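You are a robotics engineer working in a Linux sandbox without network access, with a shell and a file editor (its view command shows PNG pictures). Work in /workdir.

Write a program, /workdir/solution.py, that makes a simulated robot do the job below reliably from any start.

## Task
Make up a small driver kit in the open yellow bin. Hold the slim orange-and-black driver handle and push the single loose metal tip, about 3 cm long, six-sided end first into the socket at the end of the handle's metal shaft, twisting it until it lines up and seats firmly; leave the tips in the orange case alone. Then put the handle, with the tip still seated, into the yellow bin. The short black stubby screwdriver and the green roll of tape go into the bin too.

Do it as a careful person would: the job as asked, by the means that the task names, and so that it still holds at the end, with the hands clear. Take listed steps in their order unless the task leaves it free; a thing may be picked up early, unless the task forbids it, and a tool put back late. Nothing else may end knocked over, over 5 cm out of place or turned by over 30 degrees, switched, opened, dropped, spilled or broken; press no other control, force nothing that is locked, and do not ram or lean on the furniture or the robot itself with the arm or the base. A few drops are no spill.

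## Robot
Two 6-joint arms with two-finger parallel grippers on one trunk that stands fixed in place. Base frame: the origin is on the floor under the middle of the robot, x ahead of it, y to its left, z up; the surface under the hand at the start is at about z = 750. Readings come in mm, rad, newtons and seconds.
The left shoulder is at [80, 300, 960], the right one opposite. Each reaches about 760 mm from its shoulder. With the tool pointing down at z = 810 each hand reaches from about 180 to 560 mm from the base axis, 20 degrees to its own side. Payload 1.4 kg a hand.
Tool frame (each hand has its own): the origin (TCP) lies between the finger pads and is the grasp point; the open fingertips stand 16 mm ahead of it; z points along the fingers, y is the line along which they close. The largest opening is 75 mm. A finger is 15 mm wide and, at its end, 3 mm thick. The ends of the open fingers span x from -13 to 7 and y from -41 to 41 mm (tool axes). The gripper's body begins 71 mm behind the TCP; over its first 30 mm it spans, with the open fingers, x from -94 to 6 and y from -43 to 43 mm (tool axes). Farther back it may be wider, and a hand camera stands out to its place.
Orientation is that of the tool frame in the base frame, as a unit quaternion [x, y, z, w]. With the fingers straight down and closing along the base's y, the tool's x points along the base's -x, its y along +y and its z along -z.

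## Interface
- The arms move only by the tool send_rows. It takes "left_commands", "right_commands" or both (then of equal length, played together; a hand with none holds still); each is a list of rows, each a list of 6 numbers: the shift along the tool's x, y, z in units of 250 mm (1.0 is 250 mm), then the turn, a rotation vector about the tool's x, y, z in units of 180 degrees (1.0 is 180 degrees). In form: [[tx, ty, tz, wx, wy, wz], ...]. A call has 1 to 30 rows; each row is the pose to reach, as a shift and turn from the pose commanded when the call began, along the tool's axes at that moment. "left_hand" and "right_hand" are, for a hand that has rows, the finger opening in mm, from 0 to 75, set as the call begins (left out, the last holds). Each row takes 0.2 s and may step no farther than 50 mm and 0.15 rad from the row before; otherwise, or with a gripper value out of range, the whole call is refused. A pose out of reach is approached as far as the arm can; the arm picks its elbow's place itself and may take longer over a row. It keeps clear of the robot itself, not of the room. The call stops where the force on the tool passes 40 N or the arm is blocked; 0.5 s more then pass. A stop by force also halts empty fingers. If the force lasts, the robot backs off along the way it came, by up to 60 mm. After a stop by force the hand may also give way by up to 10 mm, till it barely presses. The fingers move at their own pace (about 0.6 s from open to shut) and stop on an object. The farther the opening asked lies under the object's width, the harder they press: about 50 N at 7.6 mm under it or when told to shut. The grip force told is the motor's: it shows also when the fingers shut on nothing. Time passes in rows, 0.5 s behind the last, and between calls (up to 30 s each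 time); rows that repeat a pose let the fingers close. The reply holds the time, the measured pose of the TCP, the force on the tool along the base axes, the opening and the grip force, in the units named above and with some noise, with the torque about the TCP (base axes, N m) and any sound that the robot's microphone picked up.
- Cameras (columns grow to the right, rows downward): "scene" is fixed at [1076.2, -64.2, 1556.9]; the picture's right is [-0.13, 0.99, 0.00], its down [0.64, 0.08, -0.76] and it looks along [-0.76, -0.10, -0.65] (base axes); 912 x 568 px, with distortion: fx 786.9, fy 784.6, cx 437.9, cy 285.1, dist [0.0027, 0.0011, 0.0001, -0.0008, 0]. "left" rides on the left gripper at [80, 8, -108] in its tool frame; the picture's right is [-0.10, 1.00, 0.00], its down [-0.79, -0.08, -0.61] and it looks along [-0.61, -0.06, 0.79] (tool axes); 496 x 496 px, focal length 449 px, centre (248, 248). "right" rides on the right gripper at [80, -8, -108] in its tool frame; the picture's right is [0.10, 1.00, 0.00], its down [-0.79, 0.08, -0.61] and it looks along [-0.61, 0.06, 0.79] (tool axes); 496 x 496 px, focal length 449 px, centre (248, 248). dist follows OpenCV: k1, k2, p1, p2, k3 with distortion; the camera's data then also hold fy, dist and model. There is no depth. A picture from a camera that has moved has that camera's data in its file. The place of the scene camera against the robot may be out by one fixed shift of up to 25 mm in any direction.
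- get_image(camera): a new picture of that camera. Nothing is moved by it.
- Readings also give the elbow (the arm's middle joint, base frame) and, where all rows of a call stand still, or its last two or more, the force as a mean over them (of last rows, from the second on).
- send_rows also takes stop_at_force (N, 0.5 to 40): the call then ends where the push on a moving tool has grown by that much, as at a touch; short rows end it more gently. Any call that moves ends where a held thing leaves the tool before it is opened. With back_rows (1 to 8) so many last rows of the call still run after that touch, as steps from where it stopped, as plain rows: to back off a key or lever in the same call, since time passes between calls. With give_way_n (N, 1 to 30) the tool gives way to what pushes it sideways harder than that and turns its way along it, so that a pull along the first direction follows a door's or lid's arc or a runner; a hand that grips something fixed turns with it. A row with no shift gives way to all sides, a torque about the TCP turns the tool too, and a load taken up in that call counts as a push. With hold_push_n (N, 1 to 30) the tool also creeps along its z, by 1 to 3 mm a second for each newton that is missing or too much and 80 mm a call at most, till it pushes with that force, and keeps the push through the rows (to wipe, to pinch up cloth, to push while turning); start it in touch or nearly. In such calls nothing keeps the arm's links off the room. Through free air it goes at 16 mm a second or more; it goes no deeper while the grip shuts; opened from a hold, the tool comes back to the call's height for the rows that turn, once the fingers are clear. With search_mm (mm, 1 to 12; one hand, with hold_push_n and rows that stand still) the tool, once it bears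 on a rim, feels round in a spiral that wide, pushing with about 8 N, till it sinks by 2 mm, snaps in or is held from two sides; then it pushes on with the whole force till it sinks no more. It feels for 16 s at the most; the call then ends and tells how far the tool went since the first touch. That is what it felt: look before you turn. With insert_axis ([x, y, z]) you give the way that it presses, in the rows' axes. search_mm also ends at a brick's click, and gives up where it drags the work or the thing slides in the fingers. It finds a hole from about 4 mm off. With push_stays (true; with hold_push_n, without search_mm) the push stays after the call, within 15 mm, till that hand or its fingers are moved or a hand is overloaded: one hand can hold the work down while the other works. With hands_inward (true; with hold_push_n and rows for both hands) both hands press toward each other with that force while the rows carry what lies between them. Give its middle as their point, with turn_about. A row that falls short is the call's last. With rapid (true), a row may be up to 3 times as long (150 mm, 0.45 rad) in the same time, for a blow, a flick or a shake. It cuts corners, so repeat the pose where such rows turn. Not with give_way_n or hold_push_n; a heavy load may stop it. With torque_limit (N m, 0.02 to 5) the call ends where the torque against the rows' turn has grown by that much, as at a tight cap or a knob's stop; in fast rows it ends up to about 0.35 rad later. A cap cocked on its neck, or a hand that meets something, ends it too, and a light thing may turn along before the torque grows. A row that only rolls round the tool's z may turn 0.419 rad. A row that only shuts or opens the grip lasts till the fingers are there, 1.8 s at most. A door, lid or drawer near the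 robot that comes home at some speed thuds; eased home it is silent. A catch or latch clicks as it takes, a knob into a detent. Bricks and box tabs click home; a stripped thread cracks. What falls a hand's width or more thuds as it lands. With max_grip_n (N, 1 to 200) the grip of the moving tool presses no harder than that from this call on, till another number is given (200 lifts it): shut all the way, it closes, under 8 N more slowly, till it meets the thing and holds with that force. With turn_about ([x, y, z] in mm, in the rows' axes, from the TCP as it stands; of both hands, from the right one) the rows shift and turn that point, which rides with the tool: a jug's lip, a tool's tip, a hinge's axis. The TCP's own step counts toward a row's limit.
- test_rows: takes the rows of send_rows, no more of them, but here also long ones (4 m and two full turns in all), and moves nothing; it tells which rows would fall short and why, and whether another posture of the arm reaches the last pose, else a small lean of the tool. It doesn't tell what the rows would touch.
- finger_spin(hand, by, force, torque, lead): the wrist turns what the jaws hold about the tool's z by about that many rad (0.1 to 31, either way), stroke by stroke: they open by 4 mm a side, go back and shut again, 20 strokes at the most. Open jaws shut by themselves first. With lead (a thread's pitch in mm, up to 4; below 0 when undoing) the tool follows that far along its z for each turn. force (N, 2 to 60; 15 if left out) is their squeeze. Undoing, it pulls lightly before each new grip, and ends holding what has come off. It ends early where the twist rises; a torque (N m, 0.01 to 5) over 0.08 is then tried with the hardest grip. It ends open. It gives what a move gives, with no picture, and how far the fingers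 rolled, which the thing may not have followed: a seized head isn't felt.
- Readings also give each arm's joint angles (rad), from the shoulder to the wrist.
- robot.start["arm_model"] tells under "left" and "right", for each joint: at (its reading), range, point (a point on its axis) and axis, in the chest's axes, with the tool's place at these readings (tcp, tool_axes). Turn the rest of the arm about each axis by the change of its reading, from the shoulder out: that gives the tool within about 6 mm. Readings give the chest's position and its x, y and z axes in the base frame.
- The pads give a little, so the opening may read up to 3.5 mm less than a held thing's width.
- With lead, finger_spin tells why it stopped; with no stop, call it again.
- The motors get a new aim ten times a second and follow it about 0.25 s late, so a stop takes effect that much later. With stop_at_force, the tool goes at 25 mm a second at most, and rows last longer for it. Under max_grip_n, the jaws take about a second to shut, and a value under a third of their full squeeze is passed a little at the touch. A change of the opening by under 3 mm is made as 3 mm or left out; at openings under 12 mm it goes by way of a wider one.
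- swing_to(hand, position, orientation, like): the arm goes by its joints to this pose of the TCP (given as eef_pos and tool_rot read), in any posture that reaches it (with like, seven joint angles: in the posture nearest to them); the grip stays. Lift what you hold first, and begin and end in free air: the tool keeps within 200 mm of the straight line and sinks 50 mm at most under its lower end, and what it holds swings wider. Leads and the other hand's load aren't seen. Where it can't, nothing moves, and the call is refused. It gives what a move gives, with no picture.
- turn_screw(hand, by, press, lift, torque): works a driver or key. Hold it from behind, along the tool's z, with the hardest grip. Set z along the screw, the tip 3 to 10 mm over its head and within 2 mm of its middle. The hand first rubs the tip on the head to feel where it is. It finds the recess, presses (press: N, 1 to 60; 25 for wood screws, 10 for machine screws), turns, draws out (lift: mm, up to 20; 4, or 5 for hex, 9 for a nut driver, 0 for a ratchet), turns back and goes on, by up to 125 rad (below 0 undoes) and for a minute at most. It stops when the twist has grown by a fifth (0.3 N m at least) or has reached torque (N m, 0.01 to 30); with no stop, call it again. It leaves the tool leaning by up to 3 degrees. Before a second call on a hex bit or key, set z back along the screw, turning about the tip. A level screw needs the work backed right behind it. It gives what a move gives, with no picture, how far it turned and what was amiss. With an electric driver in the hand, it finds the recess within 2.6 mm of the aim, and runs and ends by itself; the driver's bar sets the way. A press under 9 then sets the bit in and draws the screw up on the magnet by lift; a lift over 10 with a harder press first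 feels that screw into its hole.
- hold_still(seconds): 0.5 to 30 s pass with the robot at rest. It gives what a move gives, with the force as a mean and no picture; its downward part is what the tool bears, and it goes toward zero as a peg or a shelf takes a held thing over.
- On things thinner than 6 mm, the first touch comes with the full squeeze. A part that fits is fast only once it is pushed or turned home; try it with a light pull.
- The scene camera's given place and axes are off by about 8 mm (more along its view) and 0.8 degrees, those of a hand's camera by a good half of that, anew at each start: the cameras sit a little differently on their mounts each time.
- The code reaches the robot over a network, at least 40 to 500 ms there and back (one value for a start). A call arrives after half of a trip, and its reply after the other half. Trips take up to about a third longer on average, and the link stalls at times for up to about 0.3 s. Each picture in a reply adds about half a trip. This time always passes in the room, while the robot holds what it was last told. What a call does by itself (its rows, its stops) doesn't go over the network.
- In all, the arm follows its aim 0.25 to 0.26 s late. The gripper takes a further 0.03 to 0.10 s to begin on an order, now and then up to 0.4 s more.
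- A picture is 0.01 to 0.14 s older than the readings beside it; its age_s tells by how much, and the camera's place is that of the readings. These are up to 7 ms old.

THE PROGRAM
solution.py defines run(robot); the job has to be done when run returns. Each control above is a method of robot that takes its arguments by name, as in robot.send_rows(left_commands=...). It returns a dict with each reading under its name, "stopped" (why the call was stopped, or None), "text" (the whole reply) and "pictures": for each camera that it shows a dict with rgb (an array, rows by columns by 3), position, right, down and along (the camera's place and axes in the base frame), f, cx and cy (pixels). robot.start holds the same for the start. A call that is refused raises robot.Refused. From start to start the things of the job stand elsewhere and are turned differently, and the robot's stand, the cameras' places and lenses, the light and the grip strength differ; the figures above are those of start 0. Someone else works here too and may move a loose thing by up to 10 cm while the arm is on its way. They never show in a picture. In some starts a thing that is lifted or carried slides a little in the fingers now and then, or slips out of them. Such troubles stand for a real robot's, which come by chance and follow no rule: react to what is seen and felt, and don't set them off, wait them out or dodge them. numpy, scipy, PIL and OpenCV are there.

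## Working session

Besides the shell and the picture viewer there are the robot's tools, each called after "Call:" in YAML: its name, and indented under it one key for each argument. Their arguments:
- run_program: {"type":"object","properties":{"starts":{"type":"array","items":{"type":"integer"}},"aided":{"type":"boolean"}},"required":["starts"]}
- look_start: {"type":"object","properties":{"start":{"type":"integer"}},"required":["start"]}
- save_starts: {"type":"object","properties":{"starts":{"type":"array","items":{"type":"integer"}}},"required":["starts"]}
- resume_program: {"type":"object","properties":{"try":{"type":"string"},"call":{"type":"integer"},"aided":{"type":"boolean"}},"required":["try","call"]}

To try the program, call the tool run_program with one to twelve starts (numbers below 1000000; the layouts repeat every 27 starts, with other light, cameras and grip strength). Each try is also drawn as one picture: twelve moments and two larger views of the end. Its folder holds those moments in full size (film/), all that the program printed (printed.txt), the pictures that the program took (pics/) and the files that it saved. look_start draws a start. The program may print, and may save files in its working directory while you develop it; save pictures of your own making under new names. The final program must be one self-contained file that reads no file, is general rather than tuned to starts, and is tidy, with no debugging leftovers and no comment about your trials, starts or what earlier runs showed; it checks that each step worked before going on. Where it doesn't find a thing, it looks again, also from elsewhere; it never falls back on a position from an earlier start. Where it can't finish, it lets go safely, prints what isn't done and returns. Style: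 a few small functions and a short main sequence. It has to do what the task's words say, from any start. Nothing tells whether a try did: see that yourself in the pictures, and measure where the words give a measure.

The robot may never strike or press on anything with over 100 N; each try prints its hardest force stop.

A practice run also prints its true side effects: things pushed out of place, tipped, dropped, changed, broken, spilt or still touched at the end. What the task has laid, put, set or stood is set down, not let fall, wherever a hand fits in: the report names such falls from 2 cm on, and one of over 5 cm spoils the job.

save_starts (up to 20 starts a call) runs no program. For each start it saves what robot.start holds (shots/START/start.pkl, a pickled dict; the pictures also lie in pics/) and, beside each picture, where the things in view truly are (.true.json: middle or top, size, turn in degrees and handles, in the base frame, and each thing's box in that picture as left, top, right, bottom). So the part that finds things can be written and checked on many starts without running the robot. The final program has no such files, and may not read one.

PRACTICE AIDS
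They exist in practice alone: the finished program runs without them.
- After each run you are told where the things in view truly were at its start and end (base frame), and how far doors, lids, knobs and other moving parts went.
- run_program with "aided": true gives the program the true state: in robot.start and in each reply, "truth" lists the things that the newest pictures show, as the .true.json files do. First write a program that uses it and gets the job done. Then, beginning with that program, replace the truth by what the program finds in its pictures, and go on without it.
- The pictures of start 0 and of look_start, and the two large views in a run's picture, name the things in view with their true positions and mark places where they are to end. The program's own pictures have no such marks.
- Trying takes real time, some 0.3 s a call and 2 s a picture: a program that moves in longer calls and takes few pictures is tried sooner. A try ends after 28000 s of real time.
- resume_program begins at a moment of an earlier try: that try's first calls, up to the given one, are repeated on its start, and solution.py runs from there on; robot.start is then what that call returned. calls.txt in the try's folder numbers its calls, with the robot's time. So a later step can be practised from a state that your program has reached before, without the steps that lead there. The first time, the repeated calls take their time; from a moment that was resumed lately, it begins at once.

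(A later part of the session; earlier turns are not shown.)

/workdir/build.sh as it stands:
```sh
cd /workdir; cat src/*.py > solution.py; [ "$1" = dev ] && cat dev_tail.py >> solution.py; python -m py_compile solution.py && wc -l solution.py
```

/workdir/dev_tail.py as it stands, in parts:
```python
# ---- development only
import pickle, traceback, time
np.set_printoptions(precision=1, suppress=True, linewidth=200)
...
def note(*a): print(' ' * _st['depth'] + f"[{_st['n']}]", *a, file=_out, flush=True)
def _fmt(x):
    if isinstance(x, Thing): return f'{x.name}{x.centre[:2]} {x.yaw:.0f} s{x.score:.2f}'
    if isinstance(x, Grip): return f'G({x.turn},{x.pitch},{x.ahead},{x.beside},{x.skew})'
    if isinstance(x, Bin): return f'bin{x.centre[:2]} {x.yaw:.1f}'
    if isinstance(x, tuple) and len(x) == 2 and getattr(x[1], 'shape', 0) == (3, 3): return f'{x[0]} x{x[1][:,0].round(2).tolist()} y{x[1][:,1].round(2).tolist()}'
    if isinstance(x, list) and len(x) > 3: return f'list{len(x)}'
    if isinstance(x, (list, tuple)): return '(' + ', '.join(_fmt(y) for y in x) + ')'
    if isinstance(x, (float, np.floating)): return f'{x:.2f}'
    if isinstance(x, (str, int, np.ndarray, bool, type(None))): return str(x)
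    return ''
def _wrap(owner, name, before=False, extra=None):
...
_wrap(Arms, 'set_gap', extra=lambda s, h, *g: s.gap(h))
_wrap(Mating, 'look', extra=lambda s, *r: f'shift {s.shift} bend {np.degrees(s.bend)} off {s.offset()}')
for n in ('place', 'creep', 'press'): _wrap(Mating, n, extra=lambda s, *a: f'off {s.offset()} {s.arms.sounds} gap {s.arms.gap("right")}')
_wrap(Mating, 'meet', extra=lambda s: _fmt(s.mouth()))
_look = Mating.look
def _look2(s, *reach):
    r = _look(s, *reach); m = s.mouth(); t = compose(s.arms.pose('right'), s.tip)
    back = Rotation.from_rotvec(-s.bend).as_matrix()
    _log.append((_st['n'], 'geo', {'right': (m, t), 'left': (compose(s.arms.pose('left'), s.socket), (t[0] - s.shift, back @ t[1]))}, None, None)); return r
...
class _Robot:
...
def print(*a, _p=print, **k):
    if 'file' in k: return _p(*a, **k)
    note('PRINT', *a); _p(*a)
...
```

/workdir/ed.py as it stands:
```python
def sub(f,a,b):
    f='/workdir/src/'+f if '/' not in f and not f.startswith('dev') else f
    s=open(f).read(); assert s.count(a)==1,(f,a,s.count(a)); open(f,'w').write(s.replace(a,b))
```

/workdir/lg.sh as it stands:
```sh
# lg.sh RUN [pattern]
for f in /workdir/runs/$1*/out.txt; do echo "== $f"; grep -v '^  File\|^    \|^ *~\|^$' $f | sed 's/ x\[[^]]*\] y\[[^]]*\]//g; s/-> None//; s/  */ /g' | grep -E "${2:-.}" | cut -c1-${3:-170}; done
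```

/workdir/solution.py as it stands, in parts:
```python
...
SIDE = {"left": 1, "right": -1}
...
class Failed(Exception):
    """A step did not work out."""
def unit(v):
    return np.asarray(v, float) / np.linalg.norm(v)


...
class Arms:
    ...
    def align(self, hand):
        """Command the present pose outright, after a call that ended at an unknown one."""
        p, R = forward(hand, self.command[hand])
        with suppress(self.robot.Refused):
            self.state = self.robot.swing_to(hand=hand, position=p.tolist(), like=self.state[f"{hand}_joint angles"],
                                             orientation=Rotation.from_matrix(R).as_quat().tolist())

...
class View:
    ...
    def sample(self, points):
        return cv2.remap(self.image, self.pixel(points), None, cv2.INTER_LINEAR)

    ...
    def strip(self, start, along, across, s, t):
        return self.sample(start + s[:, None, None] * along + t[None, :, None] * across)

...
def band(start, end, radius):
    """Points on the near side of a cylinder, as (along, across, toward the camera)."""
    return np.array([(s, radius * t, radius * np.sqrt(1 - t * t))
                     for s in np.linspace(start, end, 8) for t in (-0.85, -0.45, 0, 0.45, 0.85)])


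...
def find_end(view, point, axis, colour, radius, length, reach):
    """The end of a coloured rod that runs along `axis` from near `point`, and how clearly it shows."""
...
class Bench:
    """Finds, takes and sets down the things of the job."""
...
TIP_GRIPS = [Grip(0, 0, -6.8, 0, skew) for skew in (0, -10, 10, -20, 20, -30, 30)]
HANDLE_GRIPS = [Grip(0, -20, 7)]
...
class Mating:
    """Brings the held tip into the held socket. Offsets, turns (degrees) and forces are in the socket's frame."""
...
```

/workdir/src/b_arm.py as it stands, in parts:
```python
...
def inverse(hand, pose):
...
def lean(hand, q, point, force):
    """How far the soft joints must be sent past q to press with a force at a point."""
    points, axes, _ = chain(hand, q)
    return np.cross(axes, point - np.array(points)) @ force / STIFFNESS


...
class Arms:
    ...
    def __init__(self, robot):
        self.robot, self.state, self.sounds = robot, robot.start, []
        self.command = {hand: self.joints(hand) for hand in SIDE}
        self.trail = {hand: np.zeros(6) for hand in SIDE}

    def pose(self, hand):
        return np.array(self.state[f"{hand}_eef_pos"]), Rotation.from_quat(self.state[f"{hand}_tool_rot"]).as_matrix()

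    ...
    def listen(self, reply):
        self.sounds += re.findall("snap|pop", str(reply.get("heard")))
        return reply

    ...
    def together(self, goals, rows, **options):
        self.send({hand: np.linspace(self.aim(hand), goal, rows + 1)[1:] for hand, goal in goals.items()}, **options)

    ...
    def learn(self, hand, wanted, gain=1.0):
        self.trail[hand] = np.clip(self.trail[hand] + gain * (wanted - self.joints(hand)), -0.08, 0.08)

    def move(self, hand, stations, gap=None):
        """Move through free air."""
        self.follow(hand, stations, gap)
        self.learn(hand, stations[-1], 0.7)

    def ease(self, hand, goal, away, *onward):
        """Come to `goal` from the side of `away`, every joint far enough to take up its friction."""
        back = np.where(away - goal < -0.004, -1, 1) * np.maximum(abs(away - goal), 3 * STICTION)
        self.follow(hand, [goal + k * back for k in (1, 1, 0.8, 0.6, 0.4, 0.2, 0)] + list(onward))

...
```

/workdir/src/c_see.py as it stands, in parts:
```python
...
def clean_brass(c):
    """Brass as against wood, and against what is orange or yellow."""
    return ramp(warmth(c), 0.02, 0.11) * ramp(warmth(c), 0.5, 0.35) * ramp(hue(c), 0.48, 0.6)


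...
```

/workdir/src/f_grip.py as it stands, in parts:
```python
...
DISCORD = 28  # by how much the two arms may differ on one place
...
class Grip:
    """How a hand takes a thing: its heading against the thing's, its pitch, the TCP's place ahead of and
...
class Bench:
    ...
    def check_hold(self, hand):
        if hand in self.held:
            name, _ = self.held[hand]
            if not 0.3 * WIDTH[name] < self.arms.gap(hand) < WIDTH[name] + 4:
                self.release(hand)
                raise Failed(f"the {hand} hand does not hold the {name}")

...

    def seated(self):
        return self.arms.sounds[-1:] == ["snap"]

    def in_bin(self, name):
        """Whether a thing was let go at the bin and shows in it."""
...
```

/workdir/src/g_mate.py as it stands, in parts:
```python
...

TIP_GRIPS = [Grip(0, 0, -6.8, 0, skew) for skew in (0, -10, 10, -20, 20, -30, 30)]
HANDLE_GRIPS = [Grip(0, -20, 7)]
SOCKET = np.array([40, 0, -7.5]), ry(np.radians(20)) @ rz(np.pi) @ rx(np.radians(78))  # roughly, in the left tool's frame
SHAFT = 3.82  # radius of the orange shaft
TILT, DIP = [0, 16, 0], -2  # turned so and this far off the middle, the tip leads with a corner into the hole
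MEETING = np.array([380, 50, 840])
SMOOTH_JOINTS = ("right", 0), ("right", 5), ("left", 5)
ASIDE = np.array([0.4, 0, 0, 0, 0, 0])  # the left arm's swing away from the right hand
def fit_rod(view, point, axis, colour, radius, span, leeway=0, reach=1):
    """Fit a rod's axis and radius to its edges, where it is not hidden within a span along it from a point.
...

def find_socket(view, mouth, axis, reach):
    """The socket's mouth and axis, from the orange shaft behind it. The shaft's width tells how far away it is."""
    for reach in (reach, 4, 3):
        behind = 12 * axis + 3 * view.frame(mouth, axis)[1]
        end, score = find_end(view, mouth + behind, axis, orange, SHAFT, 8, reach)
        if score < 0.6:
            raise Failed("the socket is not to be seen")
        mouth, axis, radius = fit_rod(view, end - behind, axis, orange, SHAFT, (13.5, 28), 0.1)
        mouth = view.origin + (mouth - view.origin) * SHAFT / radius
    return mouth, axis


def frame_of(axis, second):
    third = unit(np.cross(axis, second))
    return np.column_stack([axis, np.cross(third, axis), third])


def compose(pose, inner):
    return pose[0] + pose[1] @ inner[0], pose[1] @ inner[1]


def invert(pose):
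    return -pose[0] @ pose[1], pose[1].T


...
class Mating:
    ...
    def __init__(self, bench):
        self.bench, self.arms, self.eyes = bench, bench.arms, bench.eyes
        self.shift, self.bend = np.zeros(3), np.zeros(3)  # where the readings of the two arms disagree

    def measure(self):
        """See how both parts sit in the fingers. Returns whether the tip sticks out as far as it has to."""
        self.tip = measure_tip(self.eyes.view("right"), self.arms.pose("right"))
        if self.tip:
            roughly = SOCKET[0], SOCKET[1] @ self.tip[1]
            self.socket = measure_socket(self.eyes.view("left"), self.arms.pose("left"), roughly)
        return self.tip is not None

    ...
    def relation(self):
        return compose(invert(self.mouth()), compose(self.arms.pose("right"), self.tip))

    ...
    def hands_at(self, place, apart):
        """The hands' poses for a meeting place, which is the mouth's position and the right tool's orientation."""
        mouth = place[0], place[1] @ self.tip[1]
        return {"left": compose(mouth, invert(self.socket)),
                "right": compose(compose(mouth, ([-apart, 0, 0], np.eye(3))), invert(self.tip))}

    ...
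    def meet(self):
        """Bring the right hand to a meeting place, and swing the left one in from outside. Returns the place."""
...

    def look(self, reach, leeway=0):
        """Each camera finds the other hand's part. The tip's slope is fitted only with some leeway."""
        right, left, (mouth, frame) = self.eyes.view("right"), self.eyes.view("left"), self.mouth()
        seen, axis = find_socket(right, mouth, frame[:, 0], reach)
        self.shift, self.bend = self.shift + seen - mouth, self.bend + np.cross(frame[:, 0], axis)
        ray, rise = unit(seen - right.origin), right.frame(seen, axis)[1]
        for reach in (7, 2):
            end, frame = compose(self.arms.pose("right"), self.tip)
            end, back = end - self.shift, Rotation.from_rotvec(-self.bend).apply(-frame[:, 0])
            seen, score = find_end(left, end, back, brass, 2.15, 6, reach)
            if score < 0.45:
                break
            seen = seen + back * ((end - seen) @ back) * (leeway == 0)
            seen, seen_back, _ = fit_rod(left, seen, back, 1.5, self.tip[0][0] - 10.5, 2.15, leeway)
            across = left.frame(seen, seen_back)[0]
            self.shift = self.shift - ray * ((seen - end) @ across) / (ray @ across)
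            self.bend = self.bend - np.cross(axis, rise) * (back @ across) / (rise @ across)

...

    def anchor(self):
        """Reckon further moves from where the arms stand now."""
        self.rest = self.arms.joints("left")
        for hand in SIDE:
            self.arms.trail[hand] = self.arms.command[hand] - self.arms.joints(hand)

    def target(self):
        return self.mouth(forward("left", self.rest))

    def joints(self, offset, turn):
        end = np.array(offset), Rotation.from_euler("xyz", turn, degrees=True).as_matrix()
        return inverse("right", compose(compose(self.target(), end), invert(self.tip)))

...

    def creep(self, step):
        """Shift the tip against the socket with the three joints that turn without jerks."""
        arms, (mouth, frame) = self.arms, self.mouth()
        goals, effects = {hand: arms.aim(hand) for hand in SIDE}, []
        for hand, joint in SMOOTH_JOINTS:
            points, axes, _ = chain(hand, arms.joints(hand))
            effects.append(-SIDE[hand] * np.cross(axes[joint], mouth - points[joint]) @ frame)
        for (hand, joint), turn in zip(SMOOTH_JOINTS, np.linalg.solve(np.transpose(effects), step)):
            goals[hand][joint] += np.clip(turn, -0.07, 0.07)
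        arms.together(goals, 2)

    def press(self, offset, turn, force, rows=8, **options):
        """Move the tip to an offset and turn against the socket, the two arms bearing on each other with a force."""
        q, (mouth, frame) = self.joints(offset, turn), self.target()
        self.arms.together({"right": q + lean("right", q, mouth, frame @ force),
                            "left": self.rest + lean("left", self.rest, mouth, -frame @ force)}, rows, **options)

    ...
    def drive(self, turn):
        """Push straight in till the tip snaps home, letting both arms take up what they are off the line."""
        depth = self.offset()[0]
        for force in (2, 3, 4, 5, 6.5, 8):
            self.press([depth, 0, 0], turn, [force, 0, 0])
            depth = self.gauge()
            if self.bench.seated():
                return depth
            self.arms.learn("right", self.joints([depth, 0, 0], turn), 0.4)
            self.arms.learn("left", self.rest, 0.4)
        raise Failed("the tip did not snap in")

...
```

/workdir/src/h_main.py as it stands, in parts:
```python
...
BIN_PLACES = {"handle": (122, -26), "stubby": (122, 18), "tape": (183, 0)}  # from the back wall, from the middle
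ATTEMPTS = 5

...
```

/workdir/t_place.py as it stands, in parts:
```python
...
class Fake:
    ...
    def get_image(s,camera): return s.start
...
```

```bash
cd /workdir; cp src/g_mate.py /tmp/g_mate_058.py; cat > /tmp/e.py <<'EOF'
from ed import sub
import re
s=open('src/g_mate.py').read()
def between(a,b,new):
    global s
    i=s.index(a); j=s.index(b,i) if b else len(s)
    s=s[:i]+new+s[j:]
s=s.replace("Grip(0, 0, -6.8, 0, skew)","Grip(0, 0, -5.9, 0, skew)").replace("SHAFT = 3.82","SHAFT = 3.72")
between("def find_socket(","def frame_of",'''def find_socket(view, mouth, axis, reach):
    """The socket's mouth and axis, from the orange shaft behind it.
    In a wide search, the shaft's width tells how far away it is."""
    for near in (reach, 4, 3):
        behind = 12 * axis + 3 * view.frame(mouth, axis)[1]
        end, score = find_end(view, mouth + behind, axis, orange, SHAFT, 8, near)
        if score < 0.6:
            raise Failed("the socket is not to be seen")
        mouth, axis, radius = fit_rod(view, end - behind, axis, orange, SHAFT, (13.5, 28), 0.1)
        if reach > 15:
            mouth = view.origin + (mouth - view.origin) * SHAFT / radius
    return mouth, axis


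''')
between("    def look(self","    def anchor",'''    def see_socket(self, reach):
        """Correct the reckoning by the right camera. Returns its line of sight, along which it tells little."""
        view, (mouth, frame) = self.eyes.view("right"), self.mouth()
        seen, axis = find_socket(view, mouth, frame[:, 0], reach)
        self.shift, self.bend = self.shift + seen - mouth, self.bend + np.cross(frame[:, 0], axis)
        return unit(seen - view.origin)

    def look(self, apart=False):
        """Each camera finds the other hand's part. While the parts are apart, the tip's slope is fitted too."""
        ray, view = self.see_socket(10), self.eyes.view("left")
        hinge = unit(np.cross(self.mouth()[1][:, 0], ray))
        for reach in (11, 3) if apart else (0,):
            end, frame = compose(self.arms.pose("right"), self.tip)
            end, back = end - self.shift, Rotation.from_rotvec(-self.bend).apply(-frame[:, 0])
            seen, score = find_end(view, end, back, clean_brass, 2.15, 6, reach) if apart else (end, 1)
            if score < 0.4:
                raise Failed("the tip is not to be seen")
            span = 2 if apart else 3.5, self.tip[0][0] - 8
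            seen, slope, _ = fit_rod(view, seen, back, clean_brass, 2.2, span, 0.15 * apart, 1 if apart else 3)
            across = view.frame(seen, slope)[0]
            self.shift = self.shift - ray * ((seen - end) @ across) / (ray @ across)
            self.bend = self.bend + hinge * (back @ across) / (np.cross(hinge, back) @ across)

    def gauge(self):
        """How deep the tip is in, taking the socket to lie on the tip's line."""
        ray = self.see_socket(10)
        (mouth, _), (end, tip) = self.mouth(), compose(self.arms.pose("right"), self.tip)
        square = ray - tip[:, 0] * (ray @ tip[:, 0])
        self.shift = self.shift + ray * ((end - mouth) @ square) / (ray @ square)
        if np.linalg.norm(self.offset()[1:]) > 2.5 or self.offset()[0] > 16.5:
            raise Failed("the tip is beside the socket")
        return self.offset()[0]

''')
between("    def joints(self, offset","    def creep",'''    def joints(self, offset):
        end = np.array(offset), Rotation.from_euler("xyz", self.turn, degrees=True).as_matrix()
        return inverse("right", compose(compose(self.target(), end), invert(self.tip)))

    def place(self, apart):
        """Bring the tilted tip before the mouth, without touching."""
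        self.anchor()
        goal, away = self.joints([-apart, 0, DIP]), self.joints([-apart - 14, 0, DIP])
        for _ in range(4):
            self.arms.ease("right", goal, away)
            self.arms.learn("right", goal, 0.8)
            if np.linalg.norm((self.offset() - [-apart, 0, DIP]) * [0.5, 1, 1]) < 3:
                break
        self.bench.check_hold("right")
        self.bench.check_hold("left")

''')
between("    def press(self",None,'''    def press(self, offset, force, rows=8, **options):
        """Move the tip to an offset against the socket, the two arms bearing on each other with a force."""
        q, (mouth, frame) = self.joints(offset), self.target()
        self.arms.together({"right": q + lean("right", q, mouth, frame @ force),
                            "left": self.rest + lean("left", self.rest, mouth, -frame @ force)}, rows, **options)

    def bring_near(self):
        """Bring the tip near the mouth, where both cameras see both parts."""
        for apart in (24, 15, 7, 0):
            self.place(apart)
            with suppress(Failed):
                self.see_socket(DISCORD)
                break
        for _ in range(5):
            self.place(7)
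            bend = self.bend
            with suppress(Failed):
                self.look(apart=True)
                if np.linalg.norm(self.offset()[1:] - [0, DIP]) < 3 and np.linalg.norm(self.bend - bend) < 0.09:
                    return
        raise Failed("the tip could not be brought before the socket")

    def aim(self):
        """Bring the tilted tip's leading corner to the middle of the hole."""
        for _ in range(9):
            error = [-0.6, 0, DIP] - self.offset()
            if np.linalg.norm(error * [0.5, 1, 1]) < 0.6:
                return
            self.creep(0.85 * error)
            self.look()

    def enter(self):
        """Slide the corner to the hole's wall, then straighten and twist the tip till it sinks."""
        self.anchor()
        self.turn = Rotation.from_matrix(self.relation()[1]).as_euler("xyz", degrees=True)
        self.press([0, 0, DIP], [1, 0, 0], 4)
        for self.turn in (self.turn, *TWISTS):
            self.press([0.5, 0, 0], [2, 0, 1.8])
            self.look()
            if np.linalg.norm(self.offset()[1:]) > 2.5:
                break
            if self.offset()[0] > 2.2:
                return
        raise Failed("the tip did not enter the socket")

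    def drive(self):
        """Push straight in till the tip snaps home, letting both arms take up what they are off the line.
        Where no snap is heard, it has to be at its depth and stand a light pull."""
        depth, self.turn = self.offset()[0], (self.turn[0], 0, 0)
        for force in (2, 3, 4, 5, 6.5, 8):
            self.press([depth, 0, 0], [force, 0, 0])
            depth = self.gauge()
            if self.arms.latched:
                return
            if force > 2 and depth < 3:
                break
            self.arms.learn("right", self.joints([depth, 0, 0]), 0.4)
            self.arms.learn("left", self.rest, 0.4)
        self.press([depth, 0, 0], [-2, 0, 0])
        self.arms.latched = self.gauge() > max(10.5, depth - 1.5)
        if not self.arms.latched:
            raise Failed("the tip did not seat")

    def let_go(self):
        """Open the fingers round the tip without pulling at it."""
        offset = [self.offset()[0] + 1.3, 0, 0]
        self.press(offset, [1, 0, 0])
        del self.bench.held["right"]
        self.press(offset, [1, 0, 0], 3, right_hand=28)

    def withdraw(self):
        """Draw the right hand back, first working an unseated tip free, and swing the left one away."""
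        for pull in (1.5, 3, 4.5, 6):
            if self.tip and "right" in self.bench.held and self.offset()[0] > -1.5:
                self.press([self.offset()[0] - 4, 0, 0], [-pull, 0, 0])
        p, R = self.arms.pose("right")
        self.arms.together({"left": self.rest, "right": inverse("right", (p - 42 * R[:, 0], R))}, 8)
        self.arms.move("left", [self.rest + ASIDE])

    def shows_tip(self):
        """Whether the left camera sees the tip sticking out of the socket."""
        view, (mouth, frame) = self.eyes.view("left"), compose(self.arms.pose("left"), self.socket)
        mouth, axis = find_socket(view, mouth, frame[:, 0], 10)
        return clean_brass(view.sample(mouth - band(1, 9, 1.5) @ [axis, *view.frame(mouth, axis)])).mean()

    def seat(self):
        place = self.meet()
        self.anchor()
        try:
            if not self.measure():
                raise Failed("the tip has slid in the fingers")
            self.arms.move("left", [inverse("left", self.hands_at(place, 35)["left"])])
            self.bring_near()
            self.aim()
            self.enter()
            self.drive()
            self.let_go()
        finally:
            self.withdraw()
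        self.shows_tip()
''')
s=s.replace('''TILT, DIP = [0, 16, 0], -2  # turned so and this far off the middle, the tip leads with a corner into the hole
''','''TILT, DIP = (0, 16, 0), -2  # turned so and this far off the middle, the tip leads with a corner into the hole
TWISTS = (0, 7, 0), (0, 3, 0), (12, 6, 0), (-10, 6, 0), (24, 6, 0), (34, 6, 0)
''').replace('''disagree
''','''disagree
        self.turn = TILT  # wanted of the tip against the socket
''')
open('src/g_mate.py','w').write(s)
sub('b_arm.py',"self.robot, self.state, self.sounds = robot, robot.start, []","self.robot, self.state = robot, robot.start\n        self.latched = False  # whether the tip is fast in the socket")
sub('b_arm.py','''        self.sounds += re.findall("snap|pop", str(reply.get("heard")))
''','''        for sound in re.findall("snap|pop", str(reply.get("heard"))):
            self.latched = sound == "snap"
''')
sub('f_grip.py','''    def seated(self):
        return self.arms.sounds[-1:] == ["snap"]

''','')
h=open('src/h_main.py').read().replace("bench.seated()","bench.arms.latched").replace("ATTEMPTS = 5","ATTEMPTS = 7"); open('src/h_main.py','w').write(h)
d=open('dev_tail.py').read()
d=d.replace("{s.arms.sounds}","{s.arms.latched}").replace("def _look2(s, *reach):\n    r = _look(s, *reach)","def _look2(s, *reach, **k):\n    r = _look(s, *reach, **k)")
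d=d.replace("_wrap(Mating, 'look', extra=lambda s, *r: f'shift {s.shift} bend {np.degrees(s.bend)} off {s.offset()}')","_wrap(Mating, 'look', extra=lambda s, *r: f'{sys._getframe(3).f_code.co_name} shift {s.shift} bend {np.degrees(s.bend)} off {s.offset()}')\n_wrap(Mating, 'shows_tip')").replace("import pickle,","import sys, pickle,")
open('dev_tail.py','w').write(d)
EOF
PYTHONPATH=$PYTHONPATH:. python /tmp/e.py; sh build.sh dev; python -c "import ast;ast.parse(open('solution.py').read())"; cat lv.py | head -30; cat geo2.py
```

```text
1523 solution.py
import sys,glob,pickle,re; sys.path.insert(0,'/workdir')
from view import *
for f in sorted(glob.glob('/workdir/src/*.py')): exec(open(f).read())
np.set_printoptions(precision=1,suppress=True,linewidth=200)
def loadrun(run):
    d=glob.glob(f'/workdir/runs/{run}*')[0]; L=pickle.load(open(d+'/log.pkl','rb')); e=open(d+'/out.txt').read().split('END')[-1]
    v=[np.array([float(x) for x in m.split(',')]) for m in re.findall(r'\[([^\]]*)\]',e)]; return L,{'left':v[0],'right':v[1]}
def mount(h):
    s=SIDE[h]; a=unit([-.6095,-.06*s,.7905]); r=unit(np.cross(a,[0,0,1.])); r=r*np.sign(r[1]); return np.c_[r,np.cross(a,r),a]
def pose(st,h): return np.array(st[h+'_eef_pos']),Rotation.from_quat(st[h+'_tool_rot']).as_matrix()
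def mkview(e,place):
    n,h,pic,st,tr=e
    if h=='scene': return View(pic,np.array(pic['position']),camera_axes(pic))
    p,R=pose(st,h); v=View(pic,p+R@place[h],R@mount(h)); v.mask_fingers((p,R),st[h+'_finger_gap']); return v
if __name__=='__main__':
    L,place=loadrun(sys.argv[1]); a,b=int(sys.argv[2]),int(sys.argv[3]); ims=[]; mode=sys.argv[4] if len(sys.argv)>4 else ''
    for e in L:
        if a<=e[0]<=b and e[1]!='geo':
            im=np.ascontiguousarray(e[2]['rgb'][...,::-1])
            if 'm' in mode: im[cv2.Canny((mkview(e,place).open*255).astype(np.uint8),50,100)>0]=(255,255,0)
            if 'z' in mode: im=crop(im,245,130,110,2)
            cv2.putText(im,f'{e[0]} {e[1]}',(3,18),0,.6,(0,0,255),2); ims.append(im)
    c=min(len(ims),5 if len(ims)>8 else 4); montage(ims,c,size=min(496,1600//c))
from geo import *
ims=[]
for a in sys.argv[1:]:
    run,ns=a.split(':'); L,place=loadrun('*'.join(run.split('_'))); 
    for n in ns.split(','):
        i=min((i for i,e in enumerate(L) if e[1]=='geo'),key=lambda i:abs(L[i][0]-int(n)))
        for e in L[i-2:i]: ims.append(draw(e,place,*L[i][2][e[1]],r=48))
montage(ims,min(6,len(ims)),size=266)
```

```bash
cd /workdir; cat > mt.sh <<'EOF'
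# one line per start: mating trace and setbacks
for d in /workdir/runs/$1*; do r=$(basename $d); sh /workdir/lg.sh $r 'measure|look ->|!! look|gauge|HEARD|PRINT|shows_tip' 190 | sed 's/.*look -> *enter.*off/E/; s/.*look.* enter .*off/E/; s/.*look.* aim .*off/c/; s/.*look.* bring_near .*off/P/; s/.*!! look.*/-/; s/.*gauge -> \([^ ]*\).*/g\1/; s/== .workdir.runs.//; s/.out.txt//; s/.*HEARD//; s/.*measure -> True socket \[ *\([^ ]*\) [^]]*\] \[ *\([^ ]*\) .*tip \[\([^ ]*\) [^[]*\[ *\([^ ]*\) .*/M(\1 f\2 t\3 \4)/; s/.*measure -> False.*/M-/; s/.*PRINT/!!/; s/: the commanded pose.*//; s/.*shows_tip ->/S/; s/Setback://' | tr '\n' ' ' | sed "s/  */ /g; s/\[ /[/g; s/ \]/]/g" | cut -c1-${2:-700}; echo; done
EOF
sed -i "s/'measure|look ->|/'measure|\\\\] look |/" mt.sh
cat > exp2.py <<'EOF'

def setup(robot, left, right):
    robot.start = dict(robot.start); robot.start['pictures'] = {h: robot.r.get_image(camera=h)['pictures'][h] for h in SIDE}
    bench = Bench(robot)
    bench.eyes.place = {'left': np.array(left), 'right': np.array(right)}
    bench.held = {'left': ('handle', HANDLE_GRIPS[0]), 'right': ('tip', TIP_GRIPS[0])}
    for h in SIDE: bench.arms.align(h)
    return bench
def run(robot):
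    bench = setup(_Robot(robot), *CAMS)
    m = Mating(bench); home = m.arms.joints('left'), m.arms.joints('right')
    p, R = m.arms.pose('right'); place = p + R @ [54, 0, 14], R
    try:
        for k in range(TRIALS):
            m = Mating(bench); m.anchor()
            try:
                m.measure(); m.arms.move('left', [inverse('left', m.hands_at(place, 35)['left'])]); m.bring_near(); m.aim(); m.enter()
                if k == 1: raise Failed('on purpose')
                if k == 2: m.arms.listen = lambda r: r
                m.drive(); print('OK')
                if k == TRIALS - 1: m.let_go()
            except Failed as f: print('no', f)
            m.withdraw(); m.arms.latched = False; m.shows_tip()
            m.arms.move('right', [home[1]]); m.arms.move('left', [home[0]])
    except Exception: note(traceback.format_exc()[-900:])
    note('END', _st['eyes'].place, round(time.process_time()))
    pickle.dump(_log, open('log.pkl', 'wb'))
EOF
(cat src/*.py dev_tail.py exp2.py; echo "CAMS = [82.8,6.5,-105.9],[75,-7.5,-100.2]; TRIALS = 3") > solution.py; cat mt.sh | cut -c1-200
```

```text
# one line per start: mating trace and setbacks
for d in /workdir/runs/$1*; do r=$(basename $d); sh /workdir/lg.sh $r 'measure|\] look |!! look|gauge|HEARD|PRINT|shows_tip' 190 | sed 's/.*look -> *enter.*off/E/; s/.*look.* enter .*off/E/; s/.*look.
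```

Call:
resume_program:
  try: "051_start96"
  call: 78

```text
start 96: the program ran to its end; ended at 189 s after 40 calls; force stops 0; side effects: bit is still touched; bit handle is still touched; picture: runs/059_start96/film.png
truly, at the start (base frame, mm): bit handle middle [420.0, 100.0, 759.0], turned -90.0 degrees; parts bin middle [457.0, -328.0, 816.0], turned 91.0 degrees; insulating tape middle [300.0, -19.0, 759.0], turned -126.0 degrees; stubby screwdriver middle [388.0, 178.0, 766.0], turned -121.0 degrees; tweezers leg middle [552.0, 253.0, 754.0], turned to -0.0 degrees (shut 0.0, open 6.0); tweezers middle [558.0, 256.0, 754.0], turned 90.0 degrees; T10 star bit middle [380.0, -115.0, 752.0], turned -90.0 degrees; steel parts dish middle [630.0, 300.0, 759.0], turned 86.0 degrees; small plastic cup middle [600.0, 480.0, 772.0], turned 90.0 degrees; modem card middle [778.0, 265.0, 754.0], turned 78.0 degrees; laptop speaker middle [783.0, 224.0, 756.0], turned 105.0 degrees; soldering iron cord middle [731.0, -277.0, 778.0]; bit case lid middle [815.0, 247.0, 753.0], turned to 180.0 degrees (shut 0.0, open 180.0); latch block middle [825.0, 279.0, 757.0], turned 110.0 degrees
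truly, at the end (base frame, mm): bit handle middle [527.0, 183.0, 847.0], turned -112.0 degrees; parts bin middle [457.0, -328.0, 816.0], turned 91.0 degrees; insulating tape middle [300.0, -19.0, 759.0], turned -126.0 degrees; stubby screwdriver middle [388.0, 178.0, 766.0], turned -121.0 degrees; T10 star bit middle [363.0, 86.0, 850.0], turned -116.0 degrees; tweezers middle [558.0, 256.0, 754.0], turned 90.0 degrees; tweezers leg middle [552.0, 253.0, 754.0], turned to -0.0 degrees (shut 0.0, open 6.0); steel parts dish middle [630.0, 300.0, 759.0], turned 86.0 degrees; laptop speaker middle [783.0, 224.0, 756.0], turned 105.0 degrees; laptop bottom shell middle [731.0, -17.0, 775.0], turned 90.0 degrees; small plastic cup middle [600.0, 480.0, 772.0], turned 90.0 degrees; bit case lid middle [815.0, 247.0, 753.0], turned to 180.0 degrees (shut 0.0, open 180.0); laptop display middle [746.0, -31.0, 758.0], turned 90.0 degrees; radio card middle [847.0, 238.0, 754.0], turned 98.0 degrees; foam swab middle [618.0, 534.0, 753.0], turned 1.0 degrees; long screw middle [950.0, 213.0, 755.0], turned 42.0 degrees
truly, parts that move: tweezers leg turns from 0 (shut) to 6 (open) degrees: -0 at the start, -0 to -0 on the way, -0 at the end; bit case lid turns from 0 (shut) to 180 (open) degrees: 180 at the start, 180 to 180 on the way, 180 at the end; disc drive tray slides from 0 (shut) to 95 (open) mm: 0 at the start, 0 to 0 on the way, 0 at the end; disc drive eject button slides from 0 (shut) to 2 (open) mm: -0 at the start, -0 to -0 on the way, -0 at the end
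OK
```

```bash
cd /workdir; sh mt.sh 059 1500; tail -12 runs/059*/out.txt | cut -c1-200
```

```text
059_start96 M(38.9 f61.2 t18.7 -0.) P [-6.6 1.6 4.1] P [-6.3 -3.9 -4.3] P [-6.4 1.2 -0.7] c [-1.6 0.1 -1.9] E [1.6 0.2 0.1] E [4.8 0.1 -0.5] g8.02 snap g13.29 !! OK pop [38] !! shows_tip error("OpenCV(4.12.0) /io/opencv/modules/imgproc/src/imgwarp.cpp:1821: error: (-215:Assertion failed) ((map1.type() == CV_32FC2 || map1.type() == CV_16SC2) && map2.empty()) 

    try: r = f(*a, **k)
             ~^^^^^^^^^
  File "solution.py", line 1360, in shows_tip
    return clean_brass(view.sample(mouth - band(1, 9, 1.5) @ [axis, *view.frame(mouth, axis)])).mean()
                       ~~~~~~~~~~~^^^^^^^^^^^^^^^^^^^^^^^^^^^^^^^^^^^^^^^^^^^^^^^^^^^^^^^^^^^^
  File "solution.py", line 305, in sample
    return cv2.remap(self.image, self.pixel(points), None, cv2.INTER_LINEAR)
           ~~~~~~~~~^^^^^^^^^^^^^^^^^^^^^^^^^^^^^^^^^^^^^^^^^^^^^^^^^^^^^^^^
cv2.error: OpenCV(4.12.0) /io/opencv/modules/imgproc/src/imgwarp.cpp:1821: error: (-215:Assertion failed) ((map1.type() == CV_32FC2 || map1.type() == CV_16SC2) && map2.empty()) || (map1.type() == CV_3


[38] END {'left': array([  82.8,    6.5, -105.9]), 'right': array([  75. ,   -7.5, -100.2])} 17
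```

```bash
cd /workdir; cat > /tmp/e.py <<'EOF'
from ed import sub
sub('g_mate.py',"        return clean_brass(view.sample(mouth - band(1, 9, 1.5) @ [axis, *view.frame(mouth, axis)])).mean()","        return clean_brass(view.strip(mouth, -axis, view.frame(mouth, axis)[0], np.arange(2, 10), np.arange(-1, 2))).mean()")
EOF
PYTHONPATH=$PYTHONPATH:. python /tmp/e.py; sh lg.sh 059 'look|place|gauge|press'; (cat src/*.py dev_tail.py exp2.py; echo "CAMS = [74.7,8.5,-100.6],[77.4,-10,-98.9]; TRIALS = 3") > solution.py
```

```text
== /workdir/runs/059_start96/out.txt
[7] place 24 off [-23.6 1.4 -1.5] False gap 2.9
[9] place 15 off [-14.3 -0.2 -3.4] False gap 2.9
[11] place 7 off [-7.1 0.2 0.4] False gap 2.9
[13] look bring_near shift [ 5.6 -0.4 -7.6] bend [3.3 2.9 4.3] off [-6.6 1.6 4.1]
[14] place 7 off [-8.6 -2.6 -2.3] False gap 2.9
[16] look bring_near shift [ 4. 1.5 -9.6] bend [2.8 2.5 3.8] off [-6.3 -3.9 -4.3]
[17] place 7 off [-5.8 1. -1.1] False gap 2.9
[19] look bring_near shift [ 4.4 1. -9.2] bend [2.8 2.5 3.8] off [-6.4 1.2 -0.7]
[22] look aim shift [ 3.9 1.5 -9.7] bend [2.8 2.5 3.8] off [-1.6 0.1 -1.9]
[23] press (0, 0, -2) (1, 0, 0) 4 off [-0. -0.2 -1.8] False gap 2.9
[24] press (0.50, 0, 0) (2, 0, 1.80) off [ 2.9 -0.3 1. ] False gap 2.9
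[26] look enter shift [ 5.4 1.4 -10.2] bend [2.8 2.5 3.8] off [1.6 0.2 0.1]
[27] press (0.50, 0, 0) (2, 0, 1.80) off [ 3. 0.4 -0.5] False gap 2.9
[29] look enter shift [ 4. 2.5 -10.2] bend [2.8 2.5 3.8] off [ 4.8 0.1 -0.5]
[30] press (4.80, 0, 0) (2, 0, 0) off [ 6.6 0.1 -1.8] False gap 2.9
[31] gauge -> 8.02 shift [ 2.3 2.5 -8.7] off [ 8. 0.2 -0. ]
[32] press (8.02, 0, 0) (3, 0, 0) off [14. 0.6 -0.1] True gap 2.9
[33] gauge -> 13.29 shift [ 2.6 1.8 -9.2] off [13.3 0.1 -0.2]
[34] press (9.29, 0, 0) (-1.50, 0, 0) off [6. 1.4 0.8] True gap 2.9
[35] press (2.02, 0, 0) (-3, 0, 0) off [-26. 3.2 1.8] False gap 2.9
```

Call:
resume_program:
  try: "051_start95"
  call: 74

```text
start 95: the program ran to its end; ended at 353 s after 130 calls; force stops 0; side effects: bit handle is still touched; picture: runs/060_start95/film.png
truly, at the start (base frame, mm): bit handle middle [420.0, 100.0, 759.0], turned -90.0 degrees; parts bin middle [457.0, -328.0, 816.0], turned 91.0 degrees; insulating tape middle [315.0, 127.0, 759.0], turned 105.0 degrees; stubby screwdriver middle [445.0, 323.0, 766.0], turned -142.0 degrees; tweezers leg middle [552.0, 253.0, 754.0], turned to -0.0 degrees (shut 0.0, open 6.0); tweezers middle [558.0, 256.0, 754.0], turned 90.0 degrees; T10 star bit middle [380.0, -115.0, 752.0], turned -90.0 degrees; steel parts dish middle [630.0, 300.0, 759.0], turned 86.0 degrees; soldering iron plug middle [615.0, -470.0, 807.0], turned 90.0 degrees; modem card middle [778.0, 265.0, 754.0], turned 78.0 degrees; bench socket switch middle [615.0, -549.0, 789.0], turned to -14.0 degrees (shut -14.0, open 14.0); laptop speaker middle [783.0, 224.0, 756.0], turned 105.0 degrees; soldering iron cord middle [731.0, -277.0, 778.0]; bit case lid middle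 [815.0, 247.0, 753.0], turned to 180.0 degrees (shut 0.0, open 180.0); disc drive tray middle [733.0, -304.0, 764.0], slid to 0.0 (shut 0.0, open 95.0)
truly, at the end (base frame, mm): bit handle middle [449.0, 3.0, 836.0], turned -133.0 degrees; parts bin middle [457.0, -328.0, 816.0], turned 91.0 degrees; insulating tape middle [315.0, 127.0, 759.0], turned 105.0 degrees; stubby screwdriver middle [445.0, 323.0, 766.0], turned -142.0 degrees; T10 star bit middle [410.0, 42.0, 838.0], turned -133.0 degrees; tweezers middle [558.0, 256.0, 754.0], turned 90.0 degrees; tweezers leg middle [552.0, 253.0, 754.0], turned to -0.0 degrees (shut 0.0, open 6.0); laptop bottom shell middle [731.0, -17.0, 775.0], turned 90.0 degrees; laptop display middle [746.0, -31.0, 758.0], turned 90.0 degrees; steel parts dish middle [630.0, 300.0, 759.0], turned 86.0 degrees; laptop speaker middle [783.0, 224.0, 756.0], turned 105.0 degrees; soldering iron cord middle [731.0, -277.0, 778.0]; display hinge rail middle [790.0, -215.0, 754.0], turned 177.0 degrees; disc drive tray middle [733.0, -304.0, 764.0], slid to 0.0 (shut 0.0, open 95.0); bit case lid middle [815.0, 247.0, 753.0], turned to 180.0 degrees (shut 0.0, open 180.0)
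truly, parts that move: tweezers leg turns from 0 (shut) to 6 (open) degrees: -0 at the start, -0 to -0 on the way, -0 at the end; bench socket switch turns from -14 (shut) to 14 (open) degrees: -14 at the start, -14 to -14 on the way, -14 at the end; bit case lid turns from 0 (shut) to 180 (open) degrees: 180 at the start, 180 to 180 on the way, 180 at the end; disc drive tray slides from 0 (shut) to 95 (open) mm: 0 at the start, 0 to 0 on the way, 0 at the end; disc drive eject button slides from 0 (shut) to 2 (open) mm: -0 at the start, -0 to -0 on the way, -0 at the end
OK
no on purpose
OK
```

```bash
cd /workdir; sh mt.sh 060 1500; sh lg.sh 060 'press|gauge|END' 100 | tail -32
```

```text
060_start95 M(41.9 f58.6 t17.7 -30.) P [-8.8 -2. 0.6] P [-5.8 0.8 -2.2] c [-3.1 0.8 -2.7] c [-0.8 1. -3.] c [-1.2 0.9 -1.6] c [-0.6 -0.1 -2.5] E [-0.2 -0.2 0.4] E [3.8 -0. -0.] g6.90 snap g11.13 !! OK pop S 0.02 M(41.5 f61. t17.7 -30.) P [-8.1 -1.2 1.3] P [-5.7 0.6 -1.3] c [-1.2 0.6 -2.] c [-1. 0.4 -2.2] E [1.8 0.1 -0.] E [4.2 0. -0.1] !! no on purpose S 0.00 M(41.7 f59.4 t17.7 -30.) P [-8.9 -1.4 4.4] P [-6.2 -1. -3.5] c [-1. 1.2 -2.5] c [-1.9 1. -2.8] c [-1.2 0.7 -2.2] c [-1. 0.1 -2.3] E [1.7 0.1 -0.1] E [4. 0.1 -0.] g7.36 snap g11.18 g11.20 g11.29 g11.32 g11.34 g11.09 !! OK S 1.00 

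[31] press (0.50, 0, 0) (2, 0, 1.80) off [3.9 0.4 0.4] False gap 3.0
[34] press (3.76, 0, 0) (2, 0, 0) off [ 7. -1.1 -0.4] False gap 3.0
[35] gauge -> 6.90 shift [4.2 3.6 3.4] off [ 6.9 0. -0.2]
[36] press (6.90, 0, 0) (3, 0, 0) off [12.3 1.6 0.1] True gap 3.0
[37] gauge -> 11.13 shift [4. 1.8 2.7] off [11.1 0.1 -0.2]
[38] press (7.13, 0, 0) (-1.50, 0, 0) off [ 5. -0.4 -0.4] True gap 3.0
[39] press (1.05, 0, 0) (-3, 0, 0) off [ 0.9 -1.2 0. ] True gap 3.0
[40] press (-3.13, 0, 0) (-4.50, 0, 0) off [-41.9 -0.5 -6.1] False gap 3.0
[65] press (0, 0, -2) (1, 0, 0) 4 off [-0.1 -0.3 -1.4] False gap 3.0
[66] press (0.50, 0, 0) (2, 0, 1.80) off [ 2.9 -0.2 2.1] False gap 3.0
[69] press (0.50, 0, 0) (2, 0, 1.80) off [ 3.9 -0.3 0.5] False gap 3.0
[72] press (0.24, 0, 0) (-1.50, 0, 0) off [-10.4 -0.2 -1.4] False gap 3.0
[101] press (0, 0, -2) (1, 0, 0) 4 off [ 0.8 -0.2 -1.9] False gap 3.0
[102] press (0.50, 0, 0) (2, 0, 1.80) off [ 3. -0. 1.4] False gap 3.0
[105] press (0.50, 0, 0) (2, 0, 1.80) off [ 4.4 -0.3 0.9] False gap 3.0
[108] press (4.00, 0, 0) (2, 0, 0) off [ 7.5 0.3 -0.4] False gap 3.0
[109] gauge -> 7.36 shift [3.1 2.6 3.2] off [ 7.4 0. -0.2]
[110] press (7.36, 0, 0) (3, 0, 0) off [12. 0.1 -0.2] False gap 3.0
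[111] gauge -> 11.18 shift [3.6 1.9 3.1] off [11.2 0. -0.2]
[112] press (11.18, 0, 0) (4, 0, 0) off [12.1 0. 0.2] False gap 3.0
[113] gauge -> 11.20 shift [4.2 1.2 2.9] off [11.2 -0.1 0. ]
[114] press (11.20, 0, 0) (5, 0, 0) off [11.9 -0.4 0.2] False gap 3.0
[115] gauge -> 11.29 shift [4.9 1.1 2.8] off [11.3 -0.1 -0. ]
[116] press (11.29, 0, 0) (6.50, 0, 0) off [11.9 -0. -0.4] False gap 3.0
[117] gauge -> 11.32 shift [5.3 0.6 3.1] off [11.3 -0.1 -0. ]
[118] press (11.32, 0, 0) (8, 0, 0) off [12.4 0.7 -0.2] False gap 3.0
[119] gauge -> 11.34 shift [ 5.6 -0.7 3.1] off [11.3 -0. -0. ]
[120] press (11.34, 0, 0) (-2, 0, 0) off [ 1.5 -1.9 0.2] False gap 3.0
[121] gauge -> 11.09 shift [-0.1 7.3 3.6] off [11.1 -0.2 0.3]
[122] press (12.39, 0, 0) (1, 0, 0) off [15.6 -0. 0.3] True gap 3.0
[123] press (12.39, 0, 0) (1, 0, 0) 3 off [21.7 -2. -2.7] True gap 28.1
[128] END {'left': array([ 74.7, 8.5, -100.6]), 'right': array([ 77.4, -10. , -98.9])} 64
```

```bash
cd /workdir; cat > /tmp/e.py <<'EOF'
from ed import sub
sub('g_mate.py',"        ray = self.see_socket(10)\n","        ray = self.see_socket(14)\n")
sub('g_mate.py',"self.offset()[0] > -1.5:","self.offset()[0] > -9:")
sub('g_mate.py',"        return clean_brass(view.strip(mouth, -axis, view.frame(mouth, axis)[0], np.arange(2, 10), np.arange(-1, 2))).mean()",
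"        strip = view.strip(mouth, -axis, view.frame(mouth, axis)[0], np.arange(2, 10), np.arange(-1, 2))\n        return clean_brass(strip).mean() > 0.25")
sub('g_mate.py',"""            self.withdraw()
        self.shows_tip()
""","""            self.withdraw()
        self.arms.latched &= self.shows_tip()
        if not self.arms.latched:
            raise Failed("the tip has come out again")
""")
EOF
PYTHONPATH=$PYTHONPATH:. python /tmp/e.py; sed -i 's/if isinstance(x, (str, int, np.ndarray, bool, type(None)))/if isinstance(x, (str, int, np.ndarray, bool, np.bool_, type(None)))/' dev_tail.py; sh build.sh dev
```

```text
1526 solution.py
```

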